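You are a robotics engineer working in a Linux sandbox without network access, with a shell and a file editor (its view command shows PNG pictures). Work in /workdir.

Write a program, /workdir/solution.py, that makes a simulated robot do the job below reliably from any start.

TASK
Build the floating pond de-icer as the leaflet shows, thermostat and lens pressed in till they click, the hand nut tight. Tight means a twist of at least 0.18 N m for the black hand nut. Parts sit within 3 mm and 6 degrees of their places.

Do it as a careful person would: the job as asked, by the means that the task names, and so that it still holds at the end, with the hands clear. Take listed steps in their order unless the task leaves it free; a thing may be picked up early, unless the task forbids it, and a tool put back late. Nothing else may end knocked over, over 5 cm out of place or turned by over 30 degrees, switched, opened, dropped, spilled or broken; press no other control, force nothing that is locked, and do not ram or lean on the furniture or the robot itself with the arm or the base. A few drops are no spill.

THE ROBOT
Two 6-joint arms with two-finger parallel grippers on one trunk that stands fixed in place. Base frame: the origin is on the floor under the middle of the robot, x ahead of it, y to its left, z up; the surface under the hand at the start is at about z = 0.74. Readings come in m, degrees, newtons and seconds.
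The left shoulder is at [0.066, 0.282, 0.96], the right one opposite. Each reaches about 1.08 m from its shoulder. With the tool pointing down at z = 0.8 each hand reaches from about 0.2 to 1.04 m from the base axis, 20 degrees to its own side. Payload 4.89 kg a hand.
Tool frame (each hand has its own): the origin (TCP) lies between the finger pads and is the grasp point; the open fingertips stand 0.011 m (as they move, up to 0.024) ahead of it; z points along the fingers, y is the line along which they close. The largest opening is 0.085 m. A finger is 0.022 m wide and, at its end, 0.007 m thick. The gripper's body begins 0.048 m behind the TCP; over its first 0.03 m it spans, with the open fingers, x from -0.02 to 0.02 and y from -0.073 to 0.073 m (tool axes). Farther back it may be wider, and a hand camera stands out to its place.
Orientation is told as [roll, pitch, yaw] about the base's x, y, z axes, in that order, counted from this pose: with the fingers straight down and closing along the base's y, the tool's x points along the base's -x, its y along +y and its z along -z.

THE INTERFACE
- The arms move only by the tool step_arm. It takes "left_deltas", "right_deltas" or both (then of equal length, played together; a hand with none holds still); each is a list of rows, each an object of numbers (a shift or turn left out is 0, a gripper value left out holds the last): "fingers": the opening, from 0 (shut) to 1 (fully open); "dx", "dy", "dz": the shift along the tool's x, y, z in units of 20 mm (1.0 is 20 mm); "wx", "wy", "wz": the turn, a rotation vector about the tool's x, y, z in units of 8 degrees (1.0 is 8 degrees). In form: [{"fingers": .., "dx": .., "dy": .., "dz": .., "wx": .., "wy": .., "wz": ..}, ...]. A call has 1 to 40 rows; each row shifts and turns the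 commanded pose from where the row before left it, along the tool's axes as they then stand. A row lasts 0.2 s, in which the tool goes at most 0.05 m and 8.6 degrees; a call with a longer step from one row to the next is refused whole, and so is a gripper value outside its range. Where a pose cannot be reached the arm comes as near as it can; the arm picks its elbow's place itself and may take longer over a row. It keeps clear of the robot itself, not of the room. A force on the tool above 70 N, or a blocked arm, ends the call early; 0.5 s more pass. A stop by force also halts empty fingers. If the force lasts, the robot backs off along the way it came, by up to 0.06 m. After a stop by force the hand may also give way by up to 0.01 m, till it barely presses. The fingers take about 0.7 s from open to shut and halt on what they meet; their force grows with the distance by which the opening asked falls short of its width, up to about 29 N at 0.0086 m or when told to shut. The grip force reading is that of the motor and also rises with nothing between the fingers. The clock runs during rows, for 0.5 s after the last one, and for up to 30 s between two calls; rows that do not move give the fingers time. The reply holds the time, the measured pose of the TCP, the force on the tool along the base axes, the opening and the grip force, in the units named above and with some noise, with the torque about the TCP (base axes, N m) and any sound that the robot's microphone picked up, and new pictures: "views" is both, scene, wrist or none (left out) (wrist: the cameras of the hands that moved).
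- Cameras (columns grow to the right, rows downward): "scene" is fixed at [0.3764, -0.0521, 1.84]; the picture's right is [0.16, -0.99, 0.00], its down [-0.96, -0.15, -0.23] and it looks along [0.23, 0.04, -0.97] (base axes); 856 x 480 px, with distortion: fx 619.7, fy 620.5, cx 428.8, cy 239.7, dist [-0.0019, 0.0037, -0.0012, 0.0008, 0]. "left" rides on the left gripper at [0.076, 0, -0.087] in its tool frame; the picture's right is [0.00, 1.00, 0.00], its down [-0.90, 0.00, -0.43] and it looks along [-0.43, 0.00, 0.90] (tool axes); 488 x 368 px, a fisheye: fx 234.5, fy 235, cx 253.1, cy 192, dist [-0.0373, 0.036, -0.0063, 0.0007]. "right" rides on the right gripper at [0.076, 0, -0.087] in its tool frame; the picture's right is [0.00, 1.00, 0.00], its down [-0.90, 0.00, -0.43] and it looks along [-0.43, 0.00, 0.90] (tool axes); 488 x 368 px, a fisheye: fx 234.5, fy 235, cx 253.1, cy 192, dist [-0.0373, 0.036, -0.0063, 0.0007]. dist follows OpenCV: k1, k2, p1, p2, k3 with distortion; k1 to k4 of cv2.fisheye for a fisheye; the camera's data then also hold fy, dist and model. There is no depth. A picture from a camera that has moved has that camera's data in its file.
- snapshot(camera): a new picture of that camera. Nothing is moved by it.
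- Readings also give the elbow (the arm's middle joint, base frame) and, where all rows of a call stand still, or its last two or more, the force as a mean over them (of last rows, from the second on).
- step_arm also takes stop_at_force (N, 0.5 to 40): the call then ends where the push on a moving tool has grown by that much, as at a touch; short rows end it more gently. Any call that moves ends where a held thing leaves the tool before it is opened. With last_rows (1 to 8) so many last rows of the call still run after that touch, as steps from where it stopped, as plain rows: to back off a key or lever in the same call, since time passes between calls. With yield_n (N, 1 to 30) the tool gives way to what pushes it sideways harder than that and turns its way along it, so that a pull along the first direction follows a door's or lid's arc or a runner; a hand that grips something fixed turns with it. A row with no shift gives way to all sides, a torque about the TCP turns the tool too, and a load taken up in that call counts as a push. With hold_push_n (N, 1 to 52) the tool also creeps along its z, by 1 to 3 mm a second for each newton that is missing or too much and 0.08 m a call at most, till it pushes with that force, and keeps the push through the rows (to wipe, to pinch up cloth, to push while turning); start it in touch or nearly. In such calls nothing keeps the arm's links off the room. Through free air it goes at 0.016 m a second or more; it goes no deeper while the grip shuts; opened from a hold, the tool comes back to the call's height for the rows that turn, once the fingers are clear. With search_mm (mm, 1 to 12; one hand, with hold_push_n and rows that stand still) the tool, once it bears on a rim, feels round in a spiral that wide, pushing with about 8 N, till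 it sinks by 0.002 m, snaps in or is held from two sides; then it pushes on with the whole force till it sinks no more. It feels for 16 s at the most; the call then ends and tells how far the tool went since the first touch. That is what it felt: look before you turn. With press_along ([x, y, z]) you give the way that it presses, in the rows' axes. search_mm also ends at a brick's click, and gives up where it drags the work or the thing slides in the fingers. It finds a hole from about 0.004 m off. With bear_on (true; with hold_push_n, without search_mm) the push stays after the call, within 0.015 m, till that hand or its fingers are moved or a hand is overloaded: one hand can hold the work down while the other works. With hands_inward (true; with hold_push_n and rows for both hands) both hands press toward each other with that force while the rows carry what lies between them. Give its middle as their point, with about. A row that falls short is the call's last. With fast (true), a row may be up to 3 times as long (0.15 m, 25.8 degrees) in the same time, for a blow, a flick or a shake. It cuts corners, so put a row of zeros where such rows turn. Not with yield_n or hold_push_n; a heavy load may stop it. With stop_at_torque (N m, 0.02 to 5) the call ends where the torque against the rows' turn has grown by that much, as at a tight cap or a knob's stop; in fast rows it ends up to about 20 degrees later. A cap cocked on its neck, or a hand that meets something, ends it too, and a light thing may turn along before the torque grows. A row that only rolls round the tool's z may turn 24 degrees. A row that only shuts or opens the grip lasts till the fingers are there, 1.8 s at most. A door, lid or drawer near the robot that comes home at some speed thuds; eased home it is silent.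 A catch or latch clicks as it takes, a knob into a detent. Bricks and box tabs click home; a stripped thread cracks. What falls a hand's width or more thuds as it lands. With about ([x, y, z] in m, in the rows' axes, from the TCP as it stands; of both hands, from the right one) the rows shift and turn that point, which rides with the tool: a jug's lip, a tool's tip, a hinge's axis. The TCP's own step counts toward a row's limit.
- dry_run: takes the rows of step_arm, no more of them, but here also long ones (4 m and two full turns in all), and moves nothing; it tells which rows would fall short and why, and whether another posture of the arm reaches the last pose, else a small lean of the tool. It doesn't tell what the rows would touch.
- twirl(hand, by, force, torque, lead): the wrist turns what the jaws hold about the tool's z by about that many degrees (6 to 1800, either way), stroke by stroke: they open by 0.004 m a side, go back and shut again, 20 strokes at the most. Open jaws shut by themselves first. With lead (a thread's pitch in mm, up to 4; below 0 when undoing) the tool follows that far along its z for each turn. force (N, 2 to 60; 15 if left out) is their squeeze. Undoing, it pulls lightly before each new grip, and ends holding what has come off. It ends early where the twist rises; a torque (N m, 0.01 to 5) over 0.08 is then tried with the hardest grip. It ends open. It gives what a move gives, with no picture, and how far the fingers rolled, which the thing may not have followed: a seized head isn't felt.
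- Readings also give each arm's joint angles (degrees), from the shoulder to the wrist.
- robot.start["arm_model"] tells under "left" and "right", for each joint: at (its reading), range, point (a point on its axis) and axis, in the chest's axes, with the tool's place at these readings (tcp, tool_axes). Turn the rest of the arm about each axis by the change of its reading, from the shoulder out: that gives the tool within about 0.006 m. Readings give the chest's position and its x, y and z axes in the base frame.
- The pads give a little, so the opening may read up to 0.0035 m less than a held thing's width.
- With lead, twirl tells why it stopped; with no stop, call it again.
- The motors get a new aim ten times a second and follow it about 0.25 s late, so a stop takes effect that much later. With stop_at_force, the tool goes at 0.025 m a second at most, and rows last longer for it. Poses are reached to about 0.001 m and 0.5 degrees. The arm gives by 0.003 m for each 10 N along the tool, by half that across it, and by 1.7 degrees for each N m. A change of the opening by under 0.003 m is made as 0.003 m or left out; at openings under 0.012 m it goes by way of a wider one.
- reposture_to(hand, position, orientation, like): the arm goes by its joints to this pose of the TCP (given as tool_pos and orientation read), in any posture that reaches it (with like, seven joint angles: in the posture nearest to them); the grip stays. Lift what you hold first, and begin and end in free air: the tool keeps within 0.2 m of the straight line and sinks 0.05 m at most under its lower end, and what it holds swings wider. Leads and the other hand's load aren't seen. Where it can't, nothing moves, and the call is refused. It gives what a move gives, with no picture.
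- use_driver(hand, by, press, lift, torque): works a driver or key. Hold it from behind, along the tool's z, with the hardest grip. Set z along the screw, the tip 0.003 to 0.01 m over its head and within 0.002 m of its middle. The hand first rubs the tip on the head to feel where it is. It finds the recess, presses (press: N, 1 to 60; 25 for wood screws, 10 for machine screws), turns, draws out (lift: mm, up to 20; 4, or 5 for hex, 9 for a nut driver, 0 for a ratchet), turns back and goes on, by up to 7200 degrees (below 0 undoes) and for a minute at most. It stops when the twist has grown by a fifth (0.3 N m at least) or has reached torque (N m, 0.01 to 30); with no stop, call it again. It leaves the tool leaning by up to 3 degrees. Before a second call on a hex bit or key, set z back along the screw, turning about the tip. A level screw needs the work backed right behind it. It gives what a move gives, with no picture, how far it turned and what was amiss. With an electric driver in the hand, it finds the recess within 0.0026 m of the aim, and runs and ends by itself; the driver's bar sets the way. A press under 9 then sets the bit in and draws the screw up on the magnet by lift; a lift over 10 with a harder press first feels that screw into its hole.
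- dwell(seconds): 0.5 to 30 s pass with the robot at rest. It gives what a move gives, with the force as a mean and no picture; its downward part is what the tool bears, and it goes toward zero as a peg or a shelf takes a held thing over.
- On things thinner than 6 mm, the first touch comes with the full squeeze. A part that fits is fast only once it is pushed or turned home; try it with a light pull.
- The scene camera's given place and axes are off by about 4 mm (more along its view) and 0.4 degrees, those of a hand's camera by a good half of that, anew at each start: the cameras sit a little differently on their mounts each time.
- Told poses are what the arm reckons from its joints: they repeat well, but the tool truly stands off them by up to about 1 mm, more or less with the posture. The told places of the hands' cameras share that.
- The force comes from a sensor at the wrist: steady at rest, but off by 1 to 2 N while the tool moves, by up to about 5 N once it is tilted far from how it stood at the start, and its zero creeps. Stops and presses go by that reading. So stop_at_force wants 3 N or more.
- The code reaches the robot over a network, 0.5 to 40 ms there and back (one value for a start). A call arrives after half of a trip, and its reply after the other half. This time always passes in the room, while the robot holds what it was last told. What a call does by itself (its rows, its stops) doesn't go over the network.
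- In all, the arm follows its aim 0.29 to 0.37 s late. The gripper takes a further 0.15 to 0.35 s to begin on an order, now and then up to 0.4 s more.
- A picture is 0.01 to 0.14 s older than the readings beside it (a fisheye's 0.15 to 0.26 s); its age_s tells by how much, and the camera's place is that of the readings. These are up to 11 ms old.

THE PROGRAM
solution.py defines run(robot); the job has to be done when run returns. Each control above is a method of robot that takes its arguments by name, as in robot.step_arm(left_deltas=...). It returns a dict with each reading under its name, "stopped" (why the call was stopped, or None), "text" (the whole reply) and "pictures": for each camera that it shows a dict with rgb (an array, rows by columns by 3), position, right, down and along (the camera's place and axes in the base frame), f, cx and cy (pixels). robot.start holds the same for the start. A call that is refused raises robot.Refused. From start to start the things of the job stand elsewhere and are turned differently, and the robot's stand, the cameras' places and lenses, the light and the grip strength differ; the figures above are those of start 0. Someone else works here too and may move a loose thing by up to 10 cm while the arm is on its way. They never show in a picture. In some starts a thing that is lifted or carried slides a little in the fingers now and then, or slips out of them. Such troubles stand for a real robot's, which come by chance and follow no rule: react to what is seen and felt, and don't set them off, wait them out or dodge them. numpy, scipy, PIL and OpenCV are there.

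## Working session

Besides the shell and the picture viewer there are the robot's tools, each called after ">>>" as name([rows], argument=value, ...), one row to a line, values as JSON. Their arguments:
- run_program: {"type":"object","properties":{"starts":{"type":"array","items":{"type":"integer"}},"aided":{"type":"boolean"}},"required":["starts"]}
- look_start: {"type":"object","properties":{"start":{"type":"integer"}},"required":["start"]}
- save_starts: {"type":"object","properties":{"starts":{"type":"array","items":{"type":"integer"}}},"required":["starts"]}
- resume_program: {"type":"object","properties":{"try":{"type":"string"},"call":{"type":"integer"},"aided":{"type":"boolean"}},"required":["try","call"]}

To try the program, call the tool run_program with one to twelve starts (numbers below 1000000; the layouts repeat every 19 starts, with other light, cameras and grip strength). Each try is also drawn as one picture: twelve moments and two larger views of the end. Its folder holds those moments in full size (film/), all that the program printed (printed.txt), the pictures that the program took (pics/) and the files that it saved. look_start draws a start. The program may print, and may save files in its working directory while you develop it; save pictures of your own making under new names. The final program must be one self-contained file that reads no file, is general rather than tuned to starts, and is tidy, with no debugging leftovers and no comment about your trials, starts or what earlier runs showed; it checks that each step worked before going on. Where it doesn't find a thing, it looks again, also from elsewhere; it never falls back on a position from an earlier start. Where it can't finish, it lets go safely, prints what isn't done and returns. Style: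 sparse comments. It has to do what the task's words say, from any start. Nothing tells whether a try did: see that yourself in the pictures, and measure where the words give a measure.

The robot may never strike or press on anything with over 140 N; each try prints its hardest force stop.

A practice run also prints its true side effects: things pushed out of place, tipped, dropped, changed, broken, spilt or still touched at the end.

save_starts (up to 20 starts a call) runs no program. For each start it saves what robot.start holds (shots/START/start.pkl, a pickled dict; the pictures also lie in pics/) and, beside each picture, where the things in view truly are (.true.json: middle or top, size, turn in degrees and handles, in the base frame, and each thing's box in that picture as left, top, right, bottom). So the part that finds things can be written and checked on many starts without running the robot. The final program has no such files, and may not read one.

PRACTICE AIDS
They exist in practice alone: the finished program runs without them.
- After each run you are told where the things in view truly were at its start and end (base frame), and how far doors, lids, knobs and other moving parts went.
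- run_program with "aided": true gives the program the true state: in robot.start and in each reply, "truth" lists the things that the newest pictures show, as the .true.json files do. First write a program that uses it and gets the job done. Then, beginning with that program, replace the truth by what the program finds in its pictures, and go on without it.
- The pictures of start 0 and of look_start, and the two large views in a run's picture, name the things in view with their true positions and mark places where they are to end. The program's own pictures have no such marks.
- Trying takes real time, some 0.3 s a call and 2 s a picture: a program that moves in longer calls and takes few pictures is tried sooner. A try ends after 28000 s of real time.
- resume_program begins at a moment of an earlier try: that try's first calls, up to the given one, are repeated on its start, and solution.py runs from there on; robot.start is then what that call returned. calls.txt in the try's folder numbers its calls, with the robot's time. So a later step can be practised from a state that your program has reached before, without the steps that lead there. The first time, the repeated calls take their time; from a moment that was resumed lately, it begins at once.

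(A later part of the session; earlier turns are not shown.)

```bash
cd /workdir; head -40 runs/008*/printed.txt | cut -c1-250
```

```text
gripped 348.1 (587.6,5.2,123.1) yaw 177.2 tilt 0.2 F [0.53 0.02 0.1 ] T [-0.01  0.05  0.  ] w 0.0328 38.0 []
stroke 354.9 (587.5,5.4,121.3) yaw -122.5 tilt 0.1 F [-1.6 -2.  13.4] T [-0.03  0.26  0.05] w 0.0317 37.7 []
None (np.float64(0.23422564006435864), -149.99030598226938)
[('guard', [0.588, 0.005, 0.79], -87.0, 0), ('cover', [0.588, 0.004, 0.817], -88.0, 0), ('d nut', [0.588, 0.005, 0.842], -55.0, 0)]
gripped 364.4 (587.4,5.3,116.1) yaw 177.3 tilt 0.1 F [0.81 0.43 0.26] T [-0.07  0.1   0.  ] w 0.0336 37.6 []
stroke 370.5 (587.2,5.2,114.7) yaw -122.7 tilt 0.1 F [-1.5 -1.4 10.9] T [-0.05  0.23  0.05] w 0.0336 37.8 []
None (np.float64(0.2367567023773739), -150.2002688619787)
[('guard', [0.588, 0.005, 0.79], -87.0, 0), ('cover', [0.588, 0.004, 0.817], -88.0, 0), ('d nut', [0.588, 0.005, 0.841], 4.0, 0)]
gripped 379.8 (587.2,5.3,109.9) yaw 177.5 tilt 0.3 F [ 0.73 -0.04  0.53] T [-0.02  0.09  0.03] w 0.0336 37.9 []
stroke 385.4 (587.3,5.2,108.6) yaw -122.4 tilt 0.4 F [-2.9 -1.2 10.9] T [-0.24  0.02  0.05] w 0.0336 37.8 []
None (np.float64(0.2396592682895914), -149.7919539006128)
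[('guard', [0.588, 0.005, 0.79], -87.0, 0), ('cover', [0.588, 0.005, 0.817], -88.0, 0), ('d nut', [0.588, 0.005, 0.84], 65.0, 0)]
gripped 395.0 (587.0,5.5,103.4) yaw 177.5 tilt 0.3 F [1.22 0.22 0.63] T [-0.05  0.21  0.02] w 0.0336 37.7 []
stroke 396.2 (588.0,5.4,102.6) yaw 163.5 tilt 0.1 F [ 0.4 -1.2  1.7] T [ 0.09  0.17 -0.01] w 0.0328 37.9 ['stopped in row 3 (right hand): the torque grew by the amount asked; the commanded pose is now the measured one']
stopped in row 3 (right hand): the torque grew by the amount asked; the commanded pose is now the measured one (np.float64(0.23848335145518929), 135.99627074631317)
[('guard', [0.588, 0.005, 0.79], -87.0, 0), ('cover', [0.587, 0.005, 0.817], -85.0, 0), ('d nut', [0.588, 0.005, 0.84], 62.0, 0)]
step 398.5 (588.8,5.7,100.6) yaw 161.1 tilt 0.4 F [-1.84 -1.75 14.7 ] T [ 0.23 -0.14  0.07] w 0.0312 37.6 []
None
step 401.1 (588.6,5.8,99.5) yaw 158.2 tilt 0.4 F [ 0.26 -0.81 14.15] T [ 0.2  -0.05  0.22] w 0.0312 37.6 []
None
step 403.6 (588.8,5.7,99.2) yaw 155.3 tilt 0.3 F [ 1.16 -1.79 16.63] T [-0.08  0.43  0.28] w 0.0317 37.7 []
None
step 406.0 (588.0,6.2,97.5) yaw 152.2 tilt 0.2 F [-2.6  -2.76 15.86] T [ 0.47 -0.22  0.17] w 0.0317 37.6 []
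None
[('guard', [0.588, 0.006, 0.79], -88.0, 0), ('cover', [0.587, 0.006, 0.817], -95.0, 0), ('d nut', [0.588, 0.006, 0.84], 40.0, 0)]
step 408.3 (588.3,6.0,97.5) yaw 149.4 tilt 0.2 F [-0.99 -0.28 17.19] T [-0.3   0.66  0.25] w 0.0317 37.4 []
None
step 410.7 (589.3,6.0,97.5) yaw 146.3 tilt 0.2 F [-0.28  0.06 17.16] T [-0.63  0.79  0.26] w 0.0317 37.9 []
None
step 413.1 (589.0,6.1,97.5) yaw 143.5 tilt 0.2 F [-1.59 -0.55 17.73] T [-0.48  0.83  0.37] w 0.0317 37.8 []
None
step 415.4 (589.1,6.2,97.5) yaw 140.5 tilt 0.3 F [ 1.22 -0.48 17.12] T [-0.25  0.55  0.33] w 0.0317 38.1 []
None
[('guard', [0.589, 0.006, 0.79], -96.0, 0), ('cover', [0.588, 0.007, 0.817], -106.0, 0), ('d nut', [0.589, 0.006, 0.84], 28.0, 0)]
step 417.8 (589.1,6.0,97.5) yaw 137.4 tilt 0.2 F [-0.06 -1.45 17.55] T [-0.37  0.92  0.37] w 0.0317 37.6 []
None
step 420.1 (589.2,6.2,97.5) yaw 134.6 tilt 0.3 F [-0.89 -0.28 19.58] T [-0.01  0.14  0.38] w 0.0317 38.1 []
None
step 422.5 (589.2,5.9,97.5) yaw 131.4 tilt 0.3 F [ 0.71 -1.08 17.87] T [-0.13  0.34  0.39] w 0.0317 38.2 []
None
```

```bash
cd /workdir; ls; ls src dev runs; wc -l src/*.py dev/*.py; cat src/a_geom.py src/b_shapes.py
```

```text
dev
pics
runs
shots
solution.py
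src
start0
dev:
base.py
c10.pkl
calib0.py
dims.py
hough.py
show.py
start10.py
vis.py
x1.py
x2.py

runs:
002_start10
003_start10
004_start10
005_start10
006_start10
007_start10
008_start10

src:
a_geom.py
b_shapes.py
c_view.py
d_arm.py
   81 src/a_geom.py
  138 src/b_shapes.py
  185 src/c_view.py
  131 src/d_arm.py
   47 dev/base.py
   58 dev/calib0.py
  123 dev/dims.py
   16 dev/hough.py
   28 dev/show.py
    1 dev/start10.py
   28 dev/vis.py
  113 dev/x1.py
   23 dev/x2.py
  972 total
"""Builds the floating pond de-icer: element, thermostat, float, cover, hand nut, lens."""
import itertools
import math

import cv2
import numpy as np
from scipy.spatial.transform import Rotation

MM = 0.001
TABLE = 0.74
FLIP = np.diag([-1.0, 1.0, -1.0, 1.0])


class Unfinished(Exception):
    """The job cannot go on."""


class Setback(Exception):
    """One attempt at a step failed; the step may be tried again."""


# ---------------------------------------------------------------- poses

def shift(x=0.0, y=0.0, z=0.0):
    pose = np.eye(4)
    pose[:3, 3] = x, y, z
    return pose


def turn(axis, degrees):
    pose = np.eye(4)
    pose[:3, :3] = Rotation.from_euler(axis, degrees, degrees=True).as_matrix()
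    return pose


def nudge(step):
    """Pose from a shift and a rotation vector."""
    pose = shift(*step[:3])
    pose[:3, :3] = Rotation.from_rotvec(step[3:]).as_matrix()
    return pose


def step_of(pose):
    return np.r_[pose[:3, 3], Rotation.from_matrix(pose[:3, :3]).as_rotvec()]


def inv(pose):
    return np.linalg.inv(pose)


def apply(pose, points):
    return np.asarray(points) @ pose[:3, :3].T + pose[:3, 3]


def placed(x, y, height=0.0, yaw=0.0):
    return shift(x, y, TABLE + height) @ turn('z', yaw)


def heading(vector):
    return math.degrees(math.atan2(vector[1], vector[0]))


def wrap(degrees, period=360.0):
    return (degrees + period / 2) % period - period / 2


def angle_between(a, b):
    return math.degrees(math.atan2(np.linalg.norm(np.cross(a, b)), np.dot(a, b)))


def apart(a, b):
    """Level distance between two poses."""
    return float(np.linalg.norm(a[:2, 3] - b[:2, 3]))


def tip_reach(opening):
    """How far the fingertips stand ahead of the TCP."""
    return float(np.interp(opening / MM, [0, 16, 34, 46, 60, 73, 85],
                           [24, 24.5, 23.5, 21.9, 19, 15.4, 11])) * MM


# ---------------------------------------------------------------- shapes (given in mm)

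class Shape:
    """Rings and boxes that hide things, with the edges that a camera sees on them."""

    SPACING = 2.0

    def __init__(self):
        self.rings, self.boxes, self.walls, self.tyres = [], [], [], []
        self.points, self.tangents = np.zeros((0, 3)), np.zeros((0, 3))

    def ring(self, inner, outer, z0, z1, x=0.0):
        self.rings.append(np.array([x, inner, outer, z0, z1]) * MM)
        return self

    def box(self, low, high):
        self.boxes.append((np.minimum(low, high) * MM, np.maximum(low, high) * MM))
        return self

    def curve(self, points):
        points = np.asarray(points, float) * MM
        steps = np.diff(points, axis=0)
        self.points = np.vstack([self.points, points[:-1] + steps / 2])
        self.tangents = np.vstack([self.tangents, steps / np.linalg.norm(steps, axis=1)[:, None]])
        return self

    def circle(self, radius, z, x=0.0, lobes=0.0):
        count = int(np.clip(2 * np.pi * radius / 1.5, 24, 110))
        a = np.linspace(0, 2 * np.pi, count + 1)
        r = radius / math.cos(np.pi / count) + lobes * np.cos(8 * a)
        return self.curve(np.stack([x + r * np.cos(a), r * np.sin(a), np.full_like(a, z)], 1))

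    def line(self, start, end):
        count = max(2, int(math.dist(start, end) / self.SPACING))
        return self.curve(np.linspace(start, end, count + 1))

    def wall(self, radius, z0, z1, x=0.0):
        """A round wall, seen as two lines."""
        self.walls.append(np.array([x, radius, z0, z1]) * MM)
        return self

    def tyre(self, inner, outer, z0, z1, corner):
        """A ring with rounded corners, seen as two outlines."""
        self.tyres.append(np.array([inner, outer, z0, z1, corner]) * MM)
        return self

    def edges(self, eye):
        points, tangents = [self.points], [self.tangents]
        for x, radius, z0, z1 in self.walls:
            towards = math.atan2(eye[1], eye[0] - x)
            spread = math.acos(min(1.0, radius / max(math.hypot(eye[0] - x, eye[1]), 1e-9)))
            z = np.arange(z0 + 0.75 * MM, z1, 1.5 * MM)
            for a in (towards - spread, towards + spread):
                points.append(np.stack(np.broadcast_arrays(
                    x + radius * math.cos(a), radius * math.sin(a), z), 1))
                tangents.append(np.tile([0.0, 0.0, 1.0], (len(z), 1)))
        a = np.linspace(0, 2 * np.pi, 100, endpoint=False)
        radial = np.stack([np.cos(a), np.sin(a), 0 * a], 1)
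        for inner, outer, z0, z1, corner in self.tyres:
            for side, centre in ((1, outer - corner), (-1, inner + corner)):
                rim = radial * centre + [0, 0, (z0 + z1) / 2]
                for _ in range(3):
                    sight = eye - rim
                    normal = side * np.stack([sight[:, 2], -(sight * radial).sum(1)])
                    normal /= np.linalg.norm(normal, axis=0)
                    rim = radial * (centre + corner * normal[0])[:, None]
                    rim[:, 2] = np.where(normal[1] > 0, z1 - corner, z0 + corner) + corner * normal[1]
                points.append(rim)
                tangents.append(np.cross([0, 0, 1], radial))
        return np.vstack(points), np.vstack(tangents)

    def contains(self, points, margin=0.0):
        x, y, z = np.moveaxis(points, -1, 0)
        inside = np.zeros(x.shape, bool)
        for cx, inner, outer, z0, z1 in self.rings:
            r = np.hypot(x - cx, y)
            inside |= ((r < outer + margin) & (z > z0 - margin) & (z < z1 + margin)
                       & (r > inner - margin if inner else True))
        for low, high in self.boxes:
            inside |= ((points > low - margin) & (points < high + margin)).all(-1)
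        return inside


def guard_shape():
    s = Shape().ring(65.5, 73, 0, 36).ring(0, 5, 0, 101).ring(0, 15, 0, 10)
    s.box((13.5, -14.3, 0), (43, 14.3, 11))
    s.circle(73, 36).circle(65.5, 36).circle(73, 0).circle(15, 10).wall(5, 20, 88)
    s.line((13.5, -14, 11), (13.5, 14, 11)).line((43, -11, 11), (43, 11, 11))
    for side in (1, -1):
        s.box((20, side * 11.5, 0), (43, side * 14.3, 18))
        s.line((20, side * 14.3, 18), (43, side * 14.3, 18))
        for a in (45, 135, 225, 315):
            s.line(*apply(turn('z', a), [(20, side * 3.5, 3), (57, side * 3.5, 3)]))
    return s


def element_shape():
    s = Shape().ring(5.4, 14, 0, 22.5).ring(8.6, 11.6, 0, 16, -31).ring(0, 8.5, 0, 69, 32.5)
    s.ring(48, 55, 0, 6).box((12, -11, 0), (54, 11, 15)).box((-40, -6, 0), (-10, 6, 8))
    s.circle(14, 22.5).circle(5.2, 22.5).circle(11.6, 16, -31).circle(8.9, 16, -31)
    s.circle(8.5, 68.5, 32.5).circle(8.5, 15, 32.5).wall(8.5, 15, 68, 32.5)
    s.line((15, 11, 15), (54, 11, 15)).line((15, -11, 15), (54, -11, 15))
    return s.line((54, -11, 15), (54, 11, 15))


def cover_shape():
    s = Shape().ring(0, 58, 0, 4).ring(5.5, 17, 0, 17).ring(8.4, 11.4, 0, 11, -35)
    s.circle(58, 4).circle(58, 0).circle(17, 17).circle(5.5, 17).circle(9.7, 4, 33)
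    return s.circle(11.4, 11, -35).circle(8.3, 11, -35)


def nut_shape():
    s = Shape().ring(3.5, 15.5, 7, 19).ring(3.5, 10, 0, 7)
    return s.circle(16.2, 19, lobes=0.7).circle(16.2, 7, lobes=0.7).circle(3.5, 19)


def gripper_shape(opening):
    s = Shape().box((-22, -75, -150), (22, 75, -45))
    half, tip = opening / MM / 2, tip_reach(opening) / MM
    for side in (1, -1):
        s.box((-12, side * (half - 0.5), tip + 1), (12, side * (half + 9), tip - 40))
        s.box((-15, side * (half + 4), tip - 18), (15, side * (half + 17), tip - 45))
        s.box((-21, side * (half - 3), tip - 38), (21, side * (half + 34), -50))
    return s


SHAPES = {
    'guard': guard_shape(),
    'element': element_shape(),
    'thermostat': Shape().ring(0, 8, 0, 25).circle(8, 0).circle(8, 10).circle(8, 25).wall(8, 0, 25),
    'float': Shape().ring(45, 85, 3, 35).tyre(42, 88, 0, 38, 15),
    'cover': cover_shape(),
    'nut': nut_shape(),
    'lens': (Shape().ring(0, 8, 0, 19).ring(0, 6.5, 0, 22).circle(8, 0).circle(8, 19)
             .circle(6.5, 22).wall(8, 0, 19)),
}
```

```bash
cd /workdir; cat src/c_view.py src/d_arm.py
```

```text
# ---------------------------------------------------------------- pictures and edge fitting

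class View:
    """A picture, the camera's pose and the things that ride in front of it."""

    def __init__(self, picture, correction=None, riders=()):
        self.rgb = np.ascontiguousarray(picture['rgb'][..., :3])
        self.focal = np.array([picture['f'], picture.get('fy', picture['f'])])
        self.centre = np.array([picture['cx'], picture['cy']])
        self.dist = np.r_[picture.get('dist', ()), np.zeros(5)]
        self.fisheye = picture.get('model') == 'fisheye'
        u, _, vt = np.linalg.svd(np.stack([picture[k] for k in ('right', 'down', 'along')], 1))
        self.told = shift(*picture['position'])
        self.told[:3, :3] = u @ vt
        self.correction = np.zeros(6) if correction is None else correction
        self.riders = list(riders)
        root = np.sqrt(self.rgb.astype(np.float32))
        grey = root.mean(2, keepdims=True)
        self.tone = (2 * root - grey) * np.float32(12 / np.percentile(grey, 70))
        self._tensor = None

    @property
    def pose(self):
        return self.told @ nudge(self.correction)

    def project(self, points):
        x, y, z = np.moveaxis(apply(inv(self.pose), points), -1, 0)
        k = self.dist
        if self.fisheye:
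            r = np.hypot(x, y) + 1e-12
            t = np.arctan2(r, z)
            t2 = t * t
            gain = t * (1 + t2 * (k[0] + t2 * (k[1] + t2 * (k[2] + t2 * k[3])))) / r
            flat = np.stack([x * gain, y * gain], -1)
        else:
            a, b = x / np.maximum(z, 1e-3), y / np.maximum(z, 1e-3)
            r2 = np.minimum(a * a + b * b, 2.0)
            gain = 1 + r2 * (k[0] + r2 * (k[1] + r2 * k[4]))
            flat = np.stack([a * gain + 2 * k[2] * a * b + k[3] * (r2 + 2 * a * a),
                             b * gain + 2 * k[3] * a * b + k[2] * (r2 + 2 * b * b)], -1)
        return flat * self.focal + self.centre

    def in_frame(self, pixels):
        height, width = self.rgb.shape[:2]
        inside = ((pixels > 3) & (pixels < (width - 4, height - 4))).all(-1)
        if self.fisheye:
            inside &= np.linalg.norm(pixels - self.centre, axis=-1) < 1.02 * self.focal[0]
        return inside

    def sees(self, points, bodies=()):
        sight = self.pose[:3, 3] - points
        sight /= np.linalg.norm(sight, axis=1)[:, None]
        depths = np.r_[1:10:1.0, 10:40:2.0, 40:200:4.0] * MM
        rays = points[:, None] + sight[:, None] * depths[:, None]
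        seen = self.in_frame(self.project(points))
        for shape, pose in [*self.riders, *bodies]:
            seen &= ~shape.contains(apply(inv(pose), rays), -0.25 * MM).any(1)
        return seen

    def sample(self, image, pixels, order=cv2.INTER_LINEAR):
        pixels = pixels.astype(np.float32)
        return cv2.remap(image, pixels[..., 0], pixels[..., 1], order)

    def edge_strength(self, pixels, normals):
        """0..1: how clearly an edge with that normal runs through these pixels."""
        if self._tensor is None:
            smooth = cv2.GaussianBlur(self.tone, (0, 0), 0.7)
            gy, gx = np.gradient(smooth, axis=(0, 1))
            self._tensor = np.stack([(gx * gx).sum(2), (gx * gy).sum(2), (gy * gy).sum(2)], -1)
        xx, xy, yy = np.moveaxis(self.sample(self._tensor, pixels), -1, 0)
        nx, ny = normals[..., 0], normals[..., 1]
        across = np.maximum(nx * nx * xx + 2 * nx * ny * xy + ny * ny * yy, 0)
        clear = np.maximum(across - 3 * (xx + yy - across), 0)
        return np.sqrt(clear / (clear + 1.0))

    def nearest_edges(self, pixels, normals, reach):
        """Distance along each normal to the likeliest edge, and its contrast."""
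        t = np.arange(-reach - 1, reach + 1.01, 0.5)
        line = pixels[:, None] + normals[:, None] * t[:, None]
        side = (normals[:, ::-1] * (-1, 1))[:, None]
        profile = sum(self.sample(self.tone, line + k * side, cv2.INTER_CUBIC) for k in (-1, 0, 1)) / 3
        slope = np.linalg.norm(profile[:, 2:] - profile[:, :-2], axis=2)
        left, mid, right, t = slope[:, :-2], slope[:, 1:-1], slope[:, 2:], t[2:-2]
        merit = mid * ((mid >= left) & (mid > right)) * np.exp(-0.85 * (t / reach) ** 2)
        best = (np.arange(len(pixels)), merit.argmax(1))
        bend = np.minimum(left[best] - 2 * mid[best] + right[best], -1e-6)
        between = np.clip(0.25 * (left[best] - right[best]) / bend, -0.5, 0.5)
        return t[best[1]] + between, mid[best] * (merit[best] > 0)


class Trace:
    """The visible edge points of a shape in one view."""

    def __init__(self, view, shape, pose, bodies):
        points, tangents = shape.edges(apply(inv(pose), view.pose[:3, 3]))
        seen = view.sees(apply(pose, points), [(shape, pose), *bodies])
        self.view, self.points, self.tangents = view, points[seen], tangents[seen]

    def project(self, pose):
        pixels = self.view.project(apply(pose, self.points))
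        along = self.view.project(apply(pose, self.points + 1e-4 * self.tangents)) - pixels
        along /= np.linalg.norm(along, axis=1)[:, None] + 1e-12
        return pixels, along[:, ::-1] * (-1, 1)


def traces_of(views, shape, pose, bodies):
    traces = (Trace(view, shape, pose, bodies) for view in views)
    return [trace for trace in traces if len(trace.points) >= 10]


def search(views, shape, poses, bodies=()):
    """The pose among these whose edges the pictures show best, and its score."""
    poses = np.asarray(poses)
    scores, count = np.zeros(len(poses)), 0
    for trace in traces_of(views, shape, poses[len(poses) // 2], bodies):
        keep = slice(None, None, 1 + len(trace.points) // 220)
        ends = (trace.points[keep], trace.points[keep] + 1e-4 * trace.tangents[keep])
        here, there = (trace.view.project(p @ poses[:, :3, :3].transpose(0, 2, 1) + poses[:, None, :3, 3])
                       for p in ends)
        along = (there - here) / (np.linalg.norm(there - here, axis=2, keepdims=True) + 1e-12)
        scores += trace.view.edge_strength(here, along[..., ::-1] * (-1, 1)).sum(1)
        count += here.shape[1]
    return poses[scores.argmax()], scores.max() / max(count, 1)


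def poses_round(pose, frame, **spans):
    """Poses near this one; spans give (half range, step) in mm or degrees along the frame's axes."""
    axes = []
    for key in ('x', 'y', 'z', 'rx', 'ry', 'rz'):
        half, step = spans.get(key, (0, 1))
        count = int(round(half / step))
        axes.append(np.arange(-count, count + 1) * step * (MM if len(key) == 1 else np.pi / 180))
    steps = np.array(list(itertools.product(*axes)))
    moves = np.tile(np.eye(4), (len(steps), 1, 1))
    moves[:, :3, 3] = steps[:, :3]
    moves[:, :3, :3] = Rotation.from_rotvec(steps[:, 3:]).as_matrix()
    return frame @ moves @ inv(frame) @ pose


def refine(views, shape, pose, frame, spread, bodies=(), calibrate=False, reaches=(2.5, 2, 1.5, 1.5)):
    """Fits a shape to the edges. Returns its pose and the share of its edges that were found.

    spread says how far (mm, degrees) it may move along the frame's axes. With calibrate,
    the correction that the views share is fitted too.
    """
    units = np.array([MM] * 3 + [np.pi / 180] * 3)
    prior = np.maximum(spread, 1e-4) * units
    local, state, match = inv(frame) @ pose, np.zeros(6), 0.0
    if calibrate:
        correction = views[0].correction
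        prior = np.r_[prior, np.array([3, 3, 5, 0.3, 0.3, 0.3]) * units]
    for reach in reaches:
        offsets, contrasts, slopes = [], [], []
        for trace in traces_of(views, shape, pose, bodies):
            view = trace.view
            pixels, normals = trace.project(pose)
            offset, contrast = view.nearest_edges(pixels, normals, reach)
            world = apply(pose, trace.points)
            slope = np.stack([((view.project(world + 1e-5 * axis) - pixels) * normals).sum(1) / 1e-5
                              for axis in np.eye(3)], 1)
            blocks = []
            for sign, origin in [(1, frame @ shift(*state[:3]))] + [(-1, view.pose)] * calibrate:
                blocks += [sign * slope @ origin[:3, :3],
                           sign * np.cross(world - origin[:3, 3], slope) @ origin[:3, :3]]
            offsets.append(offset)
            contrasts.append(contrast)
            slopes.append(np.hstack(blocks))
        if not offsets:
            return pose, 0.0
        offset, contrast, slope = np.concatenate(offsets), np.concatenate(contrasts), np.vstack(slopes)
        trust = np.clip((contrast - 0.3) / 1.5, 0, 1) / 0.8 ** 2
        known = np.r_[state, correction] if calibrate else state
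        step = np.zeros(len(prior))
        for _ in range(5):
            weight = trust / (1 + ((offset - slope @ step) / (0.3 * reach)) ** 2)
            step = np.linalg.solve(slope.T @ (slope * weight[:, None]) + np.diag(prior ** -2.0),
                                   slope.T @ (weight * offset) - known / prior ** 2)
        state += step[:6]
        if calibrate:
            correction += step[6:]
        pose = frame @ nudge(state) @ local
        match = float(np.mean((np.abs(offset - slope @ step) < 0.7) & (contrast > 0.6)))
    return pose, match


# ---------------------------------------------------------------- arms

def tool_at(point, yaw, lean=0.0):
    """Tool pose; at yaw 0 the camera is on the robot's side, and lean lifts the camera."""
    return shift(*point) @ turn('z', yaw) @ turn('y', lean) @ FLIP


def split(pose):
    """A tool pose's tilt from the vertical, as a rotation vector, and its yaw about its own axis."""
    axis = np.cross([0, 0, -1], pose[:3, 2])
    tilt = axis / max(np.linalg.norm(axis), 1e-12) * math.radians(angle_between([0, 0, -1], pose[:3, 2]))
    return tilt, heading(Rotation.from_rotvec(-tilt).apply(-pose[:3, 0]))


class Arm:
    """One arm with its readings; keeps track of the commanded pose."""

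    def __init__(self, robot, side):
        self.robot, self.side = robot, side
        self.sign = 1 if side == 'left' else -1
        model = robot.start['arm_model'][side]
        point = np.array(model['point']) + robot.start['chest position']
        axis = np.array(model['axis'][1])
        self.shoulder = point[0]
        self.offset = abs((point[6] - point[0]) @ axis)
        self.length = sum(np.linalg.norm(np.cross(point[b] - point[a], axis)) for a, b in ((1, 3), (3, 4)))
        self.link = abs((point[6] - point[4]) @ model['axis'][5])
        self.hand = abs(np.subtract(model['tcp'], model['point'][5]) @ model['axis'][6])
        self.correction = np.zeros(6)
        self.read(robot.start)
        self.forget_aim()

    def read(self, reply):
        side = self.side
        self.pose = shift(*reply[side + '_tool_pos']) @ turn('xyz', reply[side + '_orientation']) @ FLIP
        self.opening = reply[side + '_grip_width']
        self.force = np.array(reply.get(side + '_mean force', reply[side + '_force']))
        self.torque = np.array(reply[side + '_wrist_torque'])
        self.reply = reply
        return reply

    def forget_aim(self):
        self.aim, self.samples = self.pose.copy(), 1

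    def posture(self, pose):
        """Spare reach at this tool pose, and the wrist's roll."""
        wrist = pose[:3, 3] - self.hand * pose[:3, 2] - self.shoulder
        span = max(math.hypot(*wrist[:2]), self.offset + 1e-6)
        bearing = math.radians(heading(wrist)) + self.sign * math.asin(self.offset / span)
        across = np.array([-math.sin(bearing), math.cos(bearing), 0])
        link = np.cross(pose[:3, 2], across)
        link /= np.linalg.norm(link)
        stretch = np.linalg.norm(np.cross(wrist - self.link * link, across))
        roll = math.degrees(math.atan2(-link @ pose[:3, 1], -link @ pose[:3, 0]))
        return self.length - stretch, roll

    def reaches(self, pose, spare=0.012):
        left, roll = self.posture(pose)
        return spare < left < self.length - 0.26 and abs(roll) < 168

    def path(self, start, goal, speed=0.03):
        """Poses a row apart, eased at both ends, that keep the wrist inside its range."""
        (tilt0, yaw0), (tilt1, yaw1) = split(start), split(goal)
        rolled = self.posture(goal)[1] - self.posture(start)[1]
        spin = rolled + wrap(yaw1 - yaw0 - rolled)
        distance = np.linalg.norm(goal[:3, 3] - start[:3, 3])
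        rows = max(distance / speed, math.hypot(spin, math.degrees(np.linalg.norm(tilt1 - tilt0))) / 7.0)
        weights = np.ones(max(1, math.ceil(rows)))
        if rows > 2 and speed > 0.01:
            weights = np.r_[0.3, 0.7, weights[1:], 0.7, 0.3]
        poses = []
        for t in np.cumsum(weights) / weights.sum():
            point = start[:3, 3] + t * (goal[:3, 3] - start[:3, 3])
            poses.append(nudge(np.r_[point, tilt0 + t * (tilt1 - tilt0)]) @ turn('z', yaw0 + t * spin) @ FLIP)
        return poses

    def play(self, poses, opening=None, **options):
        """Runs through the poses. Returns why the call stopped, or None."""
        for first in range(0, len(poses), 40):
            batch, rows = poses[first:first + 40], []
            for before, after in zip([self.aim] + batch, batch):
                step = step_of(inv(before) @ after) / np.array([0.02] * 3 + [math.radians(8)] * 3)
                rows.append(dict(zip(('dx', 'dy', 'dz', 'wx', 'wy', 'wz'), np.round(step, 6).tolist())))
            if opening is not None:
                rows[0]['fingers'] = float(np.clip(opening / 0.085, 0, 1))
            start = self.aim
            stopped = self.read(self.robot.step_arm(**{self.side + '_deltas': rows}, **options))['stopped']
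            self.aim = batch[-1]
            if stopped or 'hold_push_n' in options:
                way = self.aim[:3, 3] - start[:3, 3]
                if stopped and 'as far along' in stopped and np.allclose(start[:3, :3], self.aim[:3, :3], atol=1e-4):
                    self.aim = shift(*way * ((self.pose[:3, 3] - start[:3, 3]) @ way) / (way @ way + 1e-12)) @ start
                else:
                    self.forget_aim()
                return stopped
        return None

    def move(self, *goals, speed=0.03, opening=None, **options):
        """A move through free air; the readings then correct the tracked aim."""
        poses = [self.aim]
        for goal in goals:
            poses += self.path(poses[-1], goal, speed)
        stopped = self.play(poses[1:] + [poses[-1]] * 2, opening, **options)
        if stopped:
            raise Setback(f'{self.side} arm: {stopped}')
        error = step_of(inv(self.aim) @ self.pose)
        if np.linalg.norm(error[:3]) < 0.008:
            self.samples = 1 if np.linalg.norm(error[:3]) > 0.002 else min(self.samples + 1, 8)
            self.aim = self.aim @ nudge(error / self.samples)
        else:
            raise Setback(f'{self.side} arm fell short')

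    def feel(self, goal, force=4.0, step=0.002, **options):
        """A straight move that ends at a touch. Returns whether it touched."""
        start = self.aim
        way = goal[:3, 3] - start[:3, 3]
        rows = min(40, max(1, math.ceil(np.linalg.norm(way) / step)))
        poses = [shift(*way * (k + 1) / rows) @ start for k in range(rows)]
        return bool(self.play(poses, stop_at_force=force, **options))

    def grip(self, opening):
        self.play([self.aim], opening)

    def rest(self, rows=2):
        self.play([self.aim] * rows)

    def look(self):
        picture = self.robot.snapshot(camera=self.side)['pictures'][self.side]
        return View(picture, self.correction, [(gripper_shape(self.opening), self.pose)])
```

```bash
cd /workdir; cat dev/x1.py dev/x2.py; head -c 600 dev/start10.py; echo; cat dev/show.py dev/vis.py
```

```text
import pickle
LOG=[]
def fmt(p):
    return f"({p[0,3]*1000:.1f},{p[1,3]*1000:.1f},{(p[2,3]-TABLE)*1000:.1f}) yaw {heading(p[:3,0]):.1f} tilt {angle_between(p[:3,2],[0,0,1]):.1f}"
def fs(p):
    s=step_of(p); return str(np.round(np.r_[s[:3]*1000,np.degrees(s[3:])],1))
def note(tag,view,items):
    LOG.append((tag,dict(rgb=view.rgb,told=view.told,corr=view.correction.copy(),focal=view.focal,centre=view.centre,dist=view.dist,riders=[p for _,p in view.riders],opening=view.opening),items))
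    pickle.dump(LOG,open('log.pkl','wb'))
def true_pose(robot,name,cam='scene'):
    for c in (cam,'right','left'):
        for t in robot.snapshot(camera=c)['truth']:
            if t['name'].endswith(name):
                x,y,z=t['centre']
                if t['tilt']>45: return placed(x,y,.008,t['yaw'])@turn('y',90)@shift(z=-t['size'][2]/2)
                return placed(x,y,0,t['yaw']+90)
def st(a,tag):
    print(tag,a.reply['clock'],fmt(a.pose@FLIP),'F',a.force,'T',a.torque,'w',a.opening,a.reply[a.side+'_grasp_force'],[l for l in a.reply['text'].split('\n') if not l.startswith(('left','right','chest','clock'))])
LEN={'thermostat':.025,'lens':.022}
def study(a,name,guess,bodies=(),span=5):
    v=a.look(); S=SHAPES[name]
    c=guess@shift(z=LEN[name]/2) if name in LEN else guess
    F=shift(*c[:3,3])
    p,sc=search([v],S,poses_round(guess,F,x=(span,1),y=(span,1),rz=(6,3) if name!='nut' else (21,7)),bodies)
    p,m=refine([v],S,p,F,[5,5,0,0,0,10],bodies)
    print('study',name,fmt(p),'guess',fmt(guess),round(sc,2),round(m,2)); note('study',v,[(name,p)])
    return p
def in_hand(a,name,hold,v=None):
    v=v or a.look(); S=SHAPES[name]; g=a.pose@hold; F=a.pose@shift(z=.015)
    p,sc=search([v],S,poses_round(g,F,x=(3,1),y=(1,1),ry=(4,2)))
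    p,m=refine([v],S,p,F,[2,1,.5,1,2,3])
    print('in hand',name,fs(inv(F)@p@inv(g)@F),round(sc,2),round(m,2)); note('held',v,[(name,p)])
    return inv(a.pose)@p
def up(p,h): return shift(z=h)@p
def at_height(p,h): return shift(z=TABLE+h-p[2,3])@p
def travel(a,goal,h=.19,**k):
    a.move(at_height(a.aim,h),at_height(goal,h),goal,**k)
def pick(robot,a,name,grasp,opening,pose=None,hover=.05):
    p=true_pose(robot,name) if pose is None else pose
    travel(a,up(grasp(p),hover),opening=opening)
    p=study(a,name,true_pose(robot,name,a.side) if pose is None else pose)
    a.move(up(grasp(p),hover))
    print('touch',a.feel(grasp(p),5,.005)); a.rest()
    p=study(a,name,p,span=2)
    a.move(grasp(p)); a.grip(0); st(a,'shut')
    hold=inv(a.pose)@p
    a.move(up(a.aim,.02),speed=.01); st(a,'lifted')
    return in_hand(a,name,hold)
def calibrate(a,g):
    views=[]
    for dx,dy,h,yaw in ((0,0,.13,0),(.04,.03,.16,-70),(.04,-.03,.16,70),(.07,0,.2,0)):
        a.move(tool_at(g[:3,3]+(dx,dy,h),yaw),opening=.085); views.append(a.look())
    F=shift(*g[:3,3]); S=SHAPES['guard']
    p,sc=search(views[:1],S,poses_round(g,F,x=(8,1),y=(8,1),rz=(6,3)))
    p,m=refine(views,S,p,F,[9,9,0,0,0,9],calibrate=True,reaches=(7,6,5,4,3,2.5,2,1.5,1.5,1.5))
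    print('calib',np.round(a.correction*np.array([1000]*3+[57.3]*3),2),fmt(p),sc,m)
    for v in views: note('calib',v,[('guard',p)])
    return p
def lower(a,goal,force=6):
    t=a.feel(up(goal,-.004),force,.003); a.rest(); st(a,'lowered %s gap %.1f'%(t,(a.pose[2,3]-goal[2,3])*1000))
    return a.pose[2,3]-goal[2,3]
def stand(robot,a,name,spot,yaw):
    L=LEN[name]
    def flat(p):
        c=apply(p,[0,0,L/2]); y=heading(p[:3,2]); y=wrap(y,180)
        return tool_at((c[0],c[1],TABLE+.0265),y)
    hold=pick(robot,a,name,flat,.04)
    goal=placed(*spot,.008,yaw)@turn('y',90)@shift(z=-L/2)
    y=split(a.aim)[1]+wrap(yaw-heading((a.aim@hold)[:3,2]))
    g=tool_at((*spot,TABLE+.0265),y)
    travel(a,up(g,.015)); lower(a,g,4); p=a.pose@hold; a.grip(.035); a.move(up(a.aim,.05))
    c=apply(p,[0,0,L/2]); p=placed(c[0],c[1],.008,heading(p[:3,2]))@turn('y',90)@shift(z=-L/2)
    p=study(a,name,p)
    def slant(p):
        c=apply(p,[0,0,.015]); T=tool_at((c[0],c[1],TABLE+.0015),heading(p[:3,2]),55)
        return T@shift(.011,0,-.0245)
    a.move(slant(p)@shift(z=-.03),opening=.04); p=study(a,name,p)
    print(a.feel(slant(p),4,.003)); a.rest(); a.move(slant(p)); p=study(a,name,p,span=2); a.grip(0); st(a,'shut slant'); hold=inv(a.pose)@p
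    a.move(up(a.aim,.04),speed=.01)
    g=placed(*spot,0,yaw)@inv(hold)
    g=placed(*spot)@turn('z',wrap(yaw-split(g)[1]))@inv(placed(*spot))@g
    a.move(up(g,.02)); hold=in_hand(a,name,hold); print(fmt(a.pose@hold))
    lower(a,g,3); note('stand',a.look(),[(name,a.pose@hold)]); a.grip(.035); a.move(a.aim@shift(z=-.04),speed=.01)
    return study(a,name,placed(*spot))
def insert(a,name,hold,base,basepose,rel,clear,bodies=()):
    goal=basepose@rel@inv(hold)
    travel(a,up(goal,clear),h=max(.19,goal[2,3]-TABLE+clear))
    for k in range(2):
        v=a.look(); hold=in_hand(a,name,hold,v)
        F=shift(*basepose[:3,3]); B=[(SHAPES[name],a.pose@hold),*bodies]
        basepose,m=refine([v],SHAPES[base],basepose,F,[2,2,0,0,0,2],B); print('base',fmt(basepose),m); note('insert',v,[(name,a.pose@hold),(base,basepose)])
        goal=basepose@rel@inv(hold)
        a.move(up(goal,clear))
    return hold,basepose,goal
def press(a,name,goal,hold):
    gap=lower(a,goal,5); note('touch',a.look(),[(name,a.pose@hold)])
    a.play([a.aim]*20,hold_push_n=15,search_mm=3); st(a,'search gap %.1f'%((a.pose[2,3]-goal[2,3])*1000)); note('searched',a.look(),[(name,a.pose@hold)])
    a.grip(.028); a.move(up(a.aim,.03),speed=.01); a.grip(0); note('free',a.look(),[(name,goal@hold)])
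    top=apply(goal@hold,[0,0,LEN[name]]); T=tool_at(top+(0,0,.024),split(a.aim)[1]); a.move(up(T,.012))
    for f in (4,10,20,30,40):
        a.feel(up(T,-.02),f,.001); a.rest(); st(a,'press %d gap %.1f'%(f,(a.pose[2,3]-T[2,3])*1000))
    a.move(up(a.aim,.04),opening=.04); note('done',a.look(),[(name,goal@hold)])

_read=Arm.read
def read(self,reply):
    ex=[l for l in reply['text'].split('\n') if not l.startswith(('left','right','chest','clock','stopped in row'))]
    if ex: print('   >>',reply['clock'],ex,[k for k in reply if not k.startswith(('left','right','chest'))])
    return _read(self,reply)
Arm.read=read
_look=Arm.look
def look(self):
    v=_look(self); v.opening=self.opening; return v
Arm.look=look
def tr(robot):
    print([(t['name'][-5:],t['centre'],t['yaw'],t['tilt']) for t in robot.snapshot(camera='right')['truth'] if t['name'][-3:] in('ard','nut','ver')])
def run(robot):
    now=robot.start; robot.start=START
    R=Arm(robot,'right'); R.read(now); R.forget_aim()
    c=R.pose[:3,3].copy()
    def roll(deg,step,**k):
        n=math.ceil(abs(deg)/step); a=R.aim
        return R.play([a@turn('z',deg*(i+1)/n) for i in range(n)],**k)
    R.grip(.044)
    for k in range(9):
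        z=R.pose[2,3]; T=tool_at((c[0],c[1],z),0); y=split(R.aim)[1]
        R.move(tool_at((c[0],c[1],z),y))
        roll(R.posture(R.aim)[1]-150,24); R.rest(); R.grip(0); st(R,'gripped')
        s=roll(300,12,hold_push_n=12,stop_at_torque=.12); st(R,'stroke'); print(s,R.posture(R.pose)); tr(robot)
        if s: break
        R.grip(.044)
    for k in range(14):
        s=roll(3,1,hold_push_n=18,bear_on=True); R.rest(); st(R,'step'); print(s)
        if k%4==3: tr(robot)
        if abs(R.torque[2])>.6: break
    tr(robot)
    R.grip(.05); R.move(up(R.aim,.05)); tr(robot)
START={'stopped': None, 'text': 'clock: 0.0\nleft_tool_pos: [0.5729, 0.3323, 1.0274]\nleft_orientation: [0.0, 0.0, 0.0]\nleft_force: [0.0, 0.0, 0.0]\nleft_wrist_torque: [0.0, 0.0, 0.0]\nleft_grip_width: 0.0851\nleft_grasp_force: 0.0\nleft_joint angles: [-5.2, 3.8, 0.0, 103.2, 107.0, 90.0, -5.2]\nleft_elbow: [0.0889, 0.4159, 1.3839]\nright_tool_pos: [0.5519, -0.0966, 1.0189]\nright_orientation: [0.0, -0.1, 0.0]\nright_force: [0.0, 0.0, 0.0]\nright_wrist_torque: [0.0, 0.0, 0.0]\nright_grip_width: 0.0851\nright_grasp_force: 0.0\nright_joint angles: [20.2, 13.3, 0.0, 93.5, 106.8, 90.0, 20.2]\nrigh
import sys,pickle,glob
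sys.path.insert(0,'/workdir/dev')
from vis import grid,save
for f in sorted(glob.glob('/workdir/src/[a-y]_*.py')): exec(open(f).read())
def mkview(d):
    T=d['told']
    v=View(dict(rgb=d['rgb'],f=d['focal'][0],fy=d['focal'][1],cx=d['centre'][0],cy=d['centre'][1],dist=d['dist'][:5],model='fisheye',position=T[:3,3],right=T[:3,0],down=T[:3,1],along=T[:3,2]),d['corr'].copy(),[(gripper_shape(d.get('opening',.016)),p) for p in d['riders']])
    return v
def overlay(v,items,tag='',size=400,minr=35,dots=True,first=False):
    pts=[]
    for i,(n,p) in enumerate(items):
        t=Trace(v,SHAPES[n],p,[(SHAPES[m],q) for j,(m,q) in enumerate(items) if j!=i])
        if len(t.points): pts.append(t.project(p)[0])
    if not pts: pts=[np.array([[100,20.],[400,300]])]
    uv=pts[0] if first else np.vstack(pts); c=(uv.max(0)+uv.min(0))/2; k=size*.45/max(minr,(uv.max(0)-uv.min(0)).max()/2)
    im=cv2.warpAffine(v.rgb,np.array([[k,0,size/2-k*c[0]],[0,k,size/2-k*c[1]]]),(size,size),flags=cv2.INTER_CUBIC)
    im=(255*(im/255)**.75).astype(np.uint8)
    for j,q in enumerate(pts if dots else []):
        for p in (q-c)*k+size/2: cv2.circle(im,(int(round(p[0])),int(round(p[1]))),1,[(0,255,0),(0,128,255),(255,0,255)][j%3],-1)
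    cv2.putText(im,tag,(3,14),0,.5,(255,255,0),1)
    return im
def load(run): return pickle.load(open(glob.glob(f'/workdir/runs/{int(run):03d}_*/log.pkl')[0],'rb'))
if __name__=='__main__':
    L=load(sys.argv[1])
    if len(sys.argv)==2: print([(i,l[0],l[2][0][0] if l[2] else '') for i,l in enumerate(L)])
    else:
        idx=eval(sys.argv[2]); size=int(sys.argv[3]) if len(sys.argv)>3 else 320
        save('a',grid([overlay(mkview(L[i][1]),L[i][2],f'{i} {L[i][0]}',size) for i in idx],1600//size))
import numpy as np, cv2, pickle, glob, json
def project(pic, P):
    P=np.asarray(P,float); d=P-pic['position']
    x=d@pic['right']; y=d@pic['down']; z=d@pic['along']
    k=pic['dist']
    if pic['model']=='fisheye':
        r=np.hypot(x,y)+1e-12; th=np.arctan2(r,z); t2=th*th
        td=th*(1+t2*(k[0]+t2*(k[1]+t2*(k[2]+t2*k[3]))))
        u=x/r*td; v=y/r*td
    else:
        a=x/z;b=y/z;r2=a*a+b*b;g=1+r2*(k[0]+r2*(k[1]+r2*k[4]))
        u=a*g+2*k[2]*a*b+k[3]*(r2+2*a*a); v=b*g+k[2]*(r2+2*b*b)+2*k[3]*a*b
    return np.stack([pic['f']*u+pic['cx'],pic['fy']*v+pic['cy']],-1)
def rect(pic,c,ex,ey,w,h,res):
    u=(np.arange(int(w/res))-int(w/res)/2+.5)*res; v=(np.arange(int(h/res))-int(h/res)/2+.5)*res
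    P=np.array(c)+u[None,:,None]*np.array(ex)+v[:,None,None]*np.array(ey)
    m=project(pic,P).astype(np.float32)
    return cv2.remap(pic['rgb'],m[...,0],m[...,1],cv2.INTER_CUBIC)
def grid(ims,n):
    ims=list(ims)
    while len(ims)%n: ims.append(ims[0]*0)
    return np.vstack([np.hstack(ims[i:i+n]) for i in range(0,len(ims),n)])
def save(name,im): cv2.imwrite('/workdir/pics/'+name+'.png',np.ascontiguousarray(im[...,::-1]))
def loadpic(path):
    p=json.load(open(path[:-4]+'.json'))
    for k in ('position','right','down','along','dist'): p[k]=np.array(p[k],float)
    p['rgb']=cv2.imread(path)[...,::-1].copy()
    return p
```

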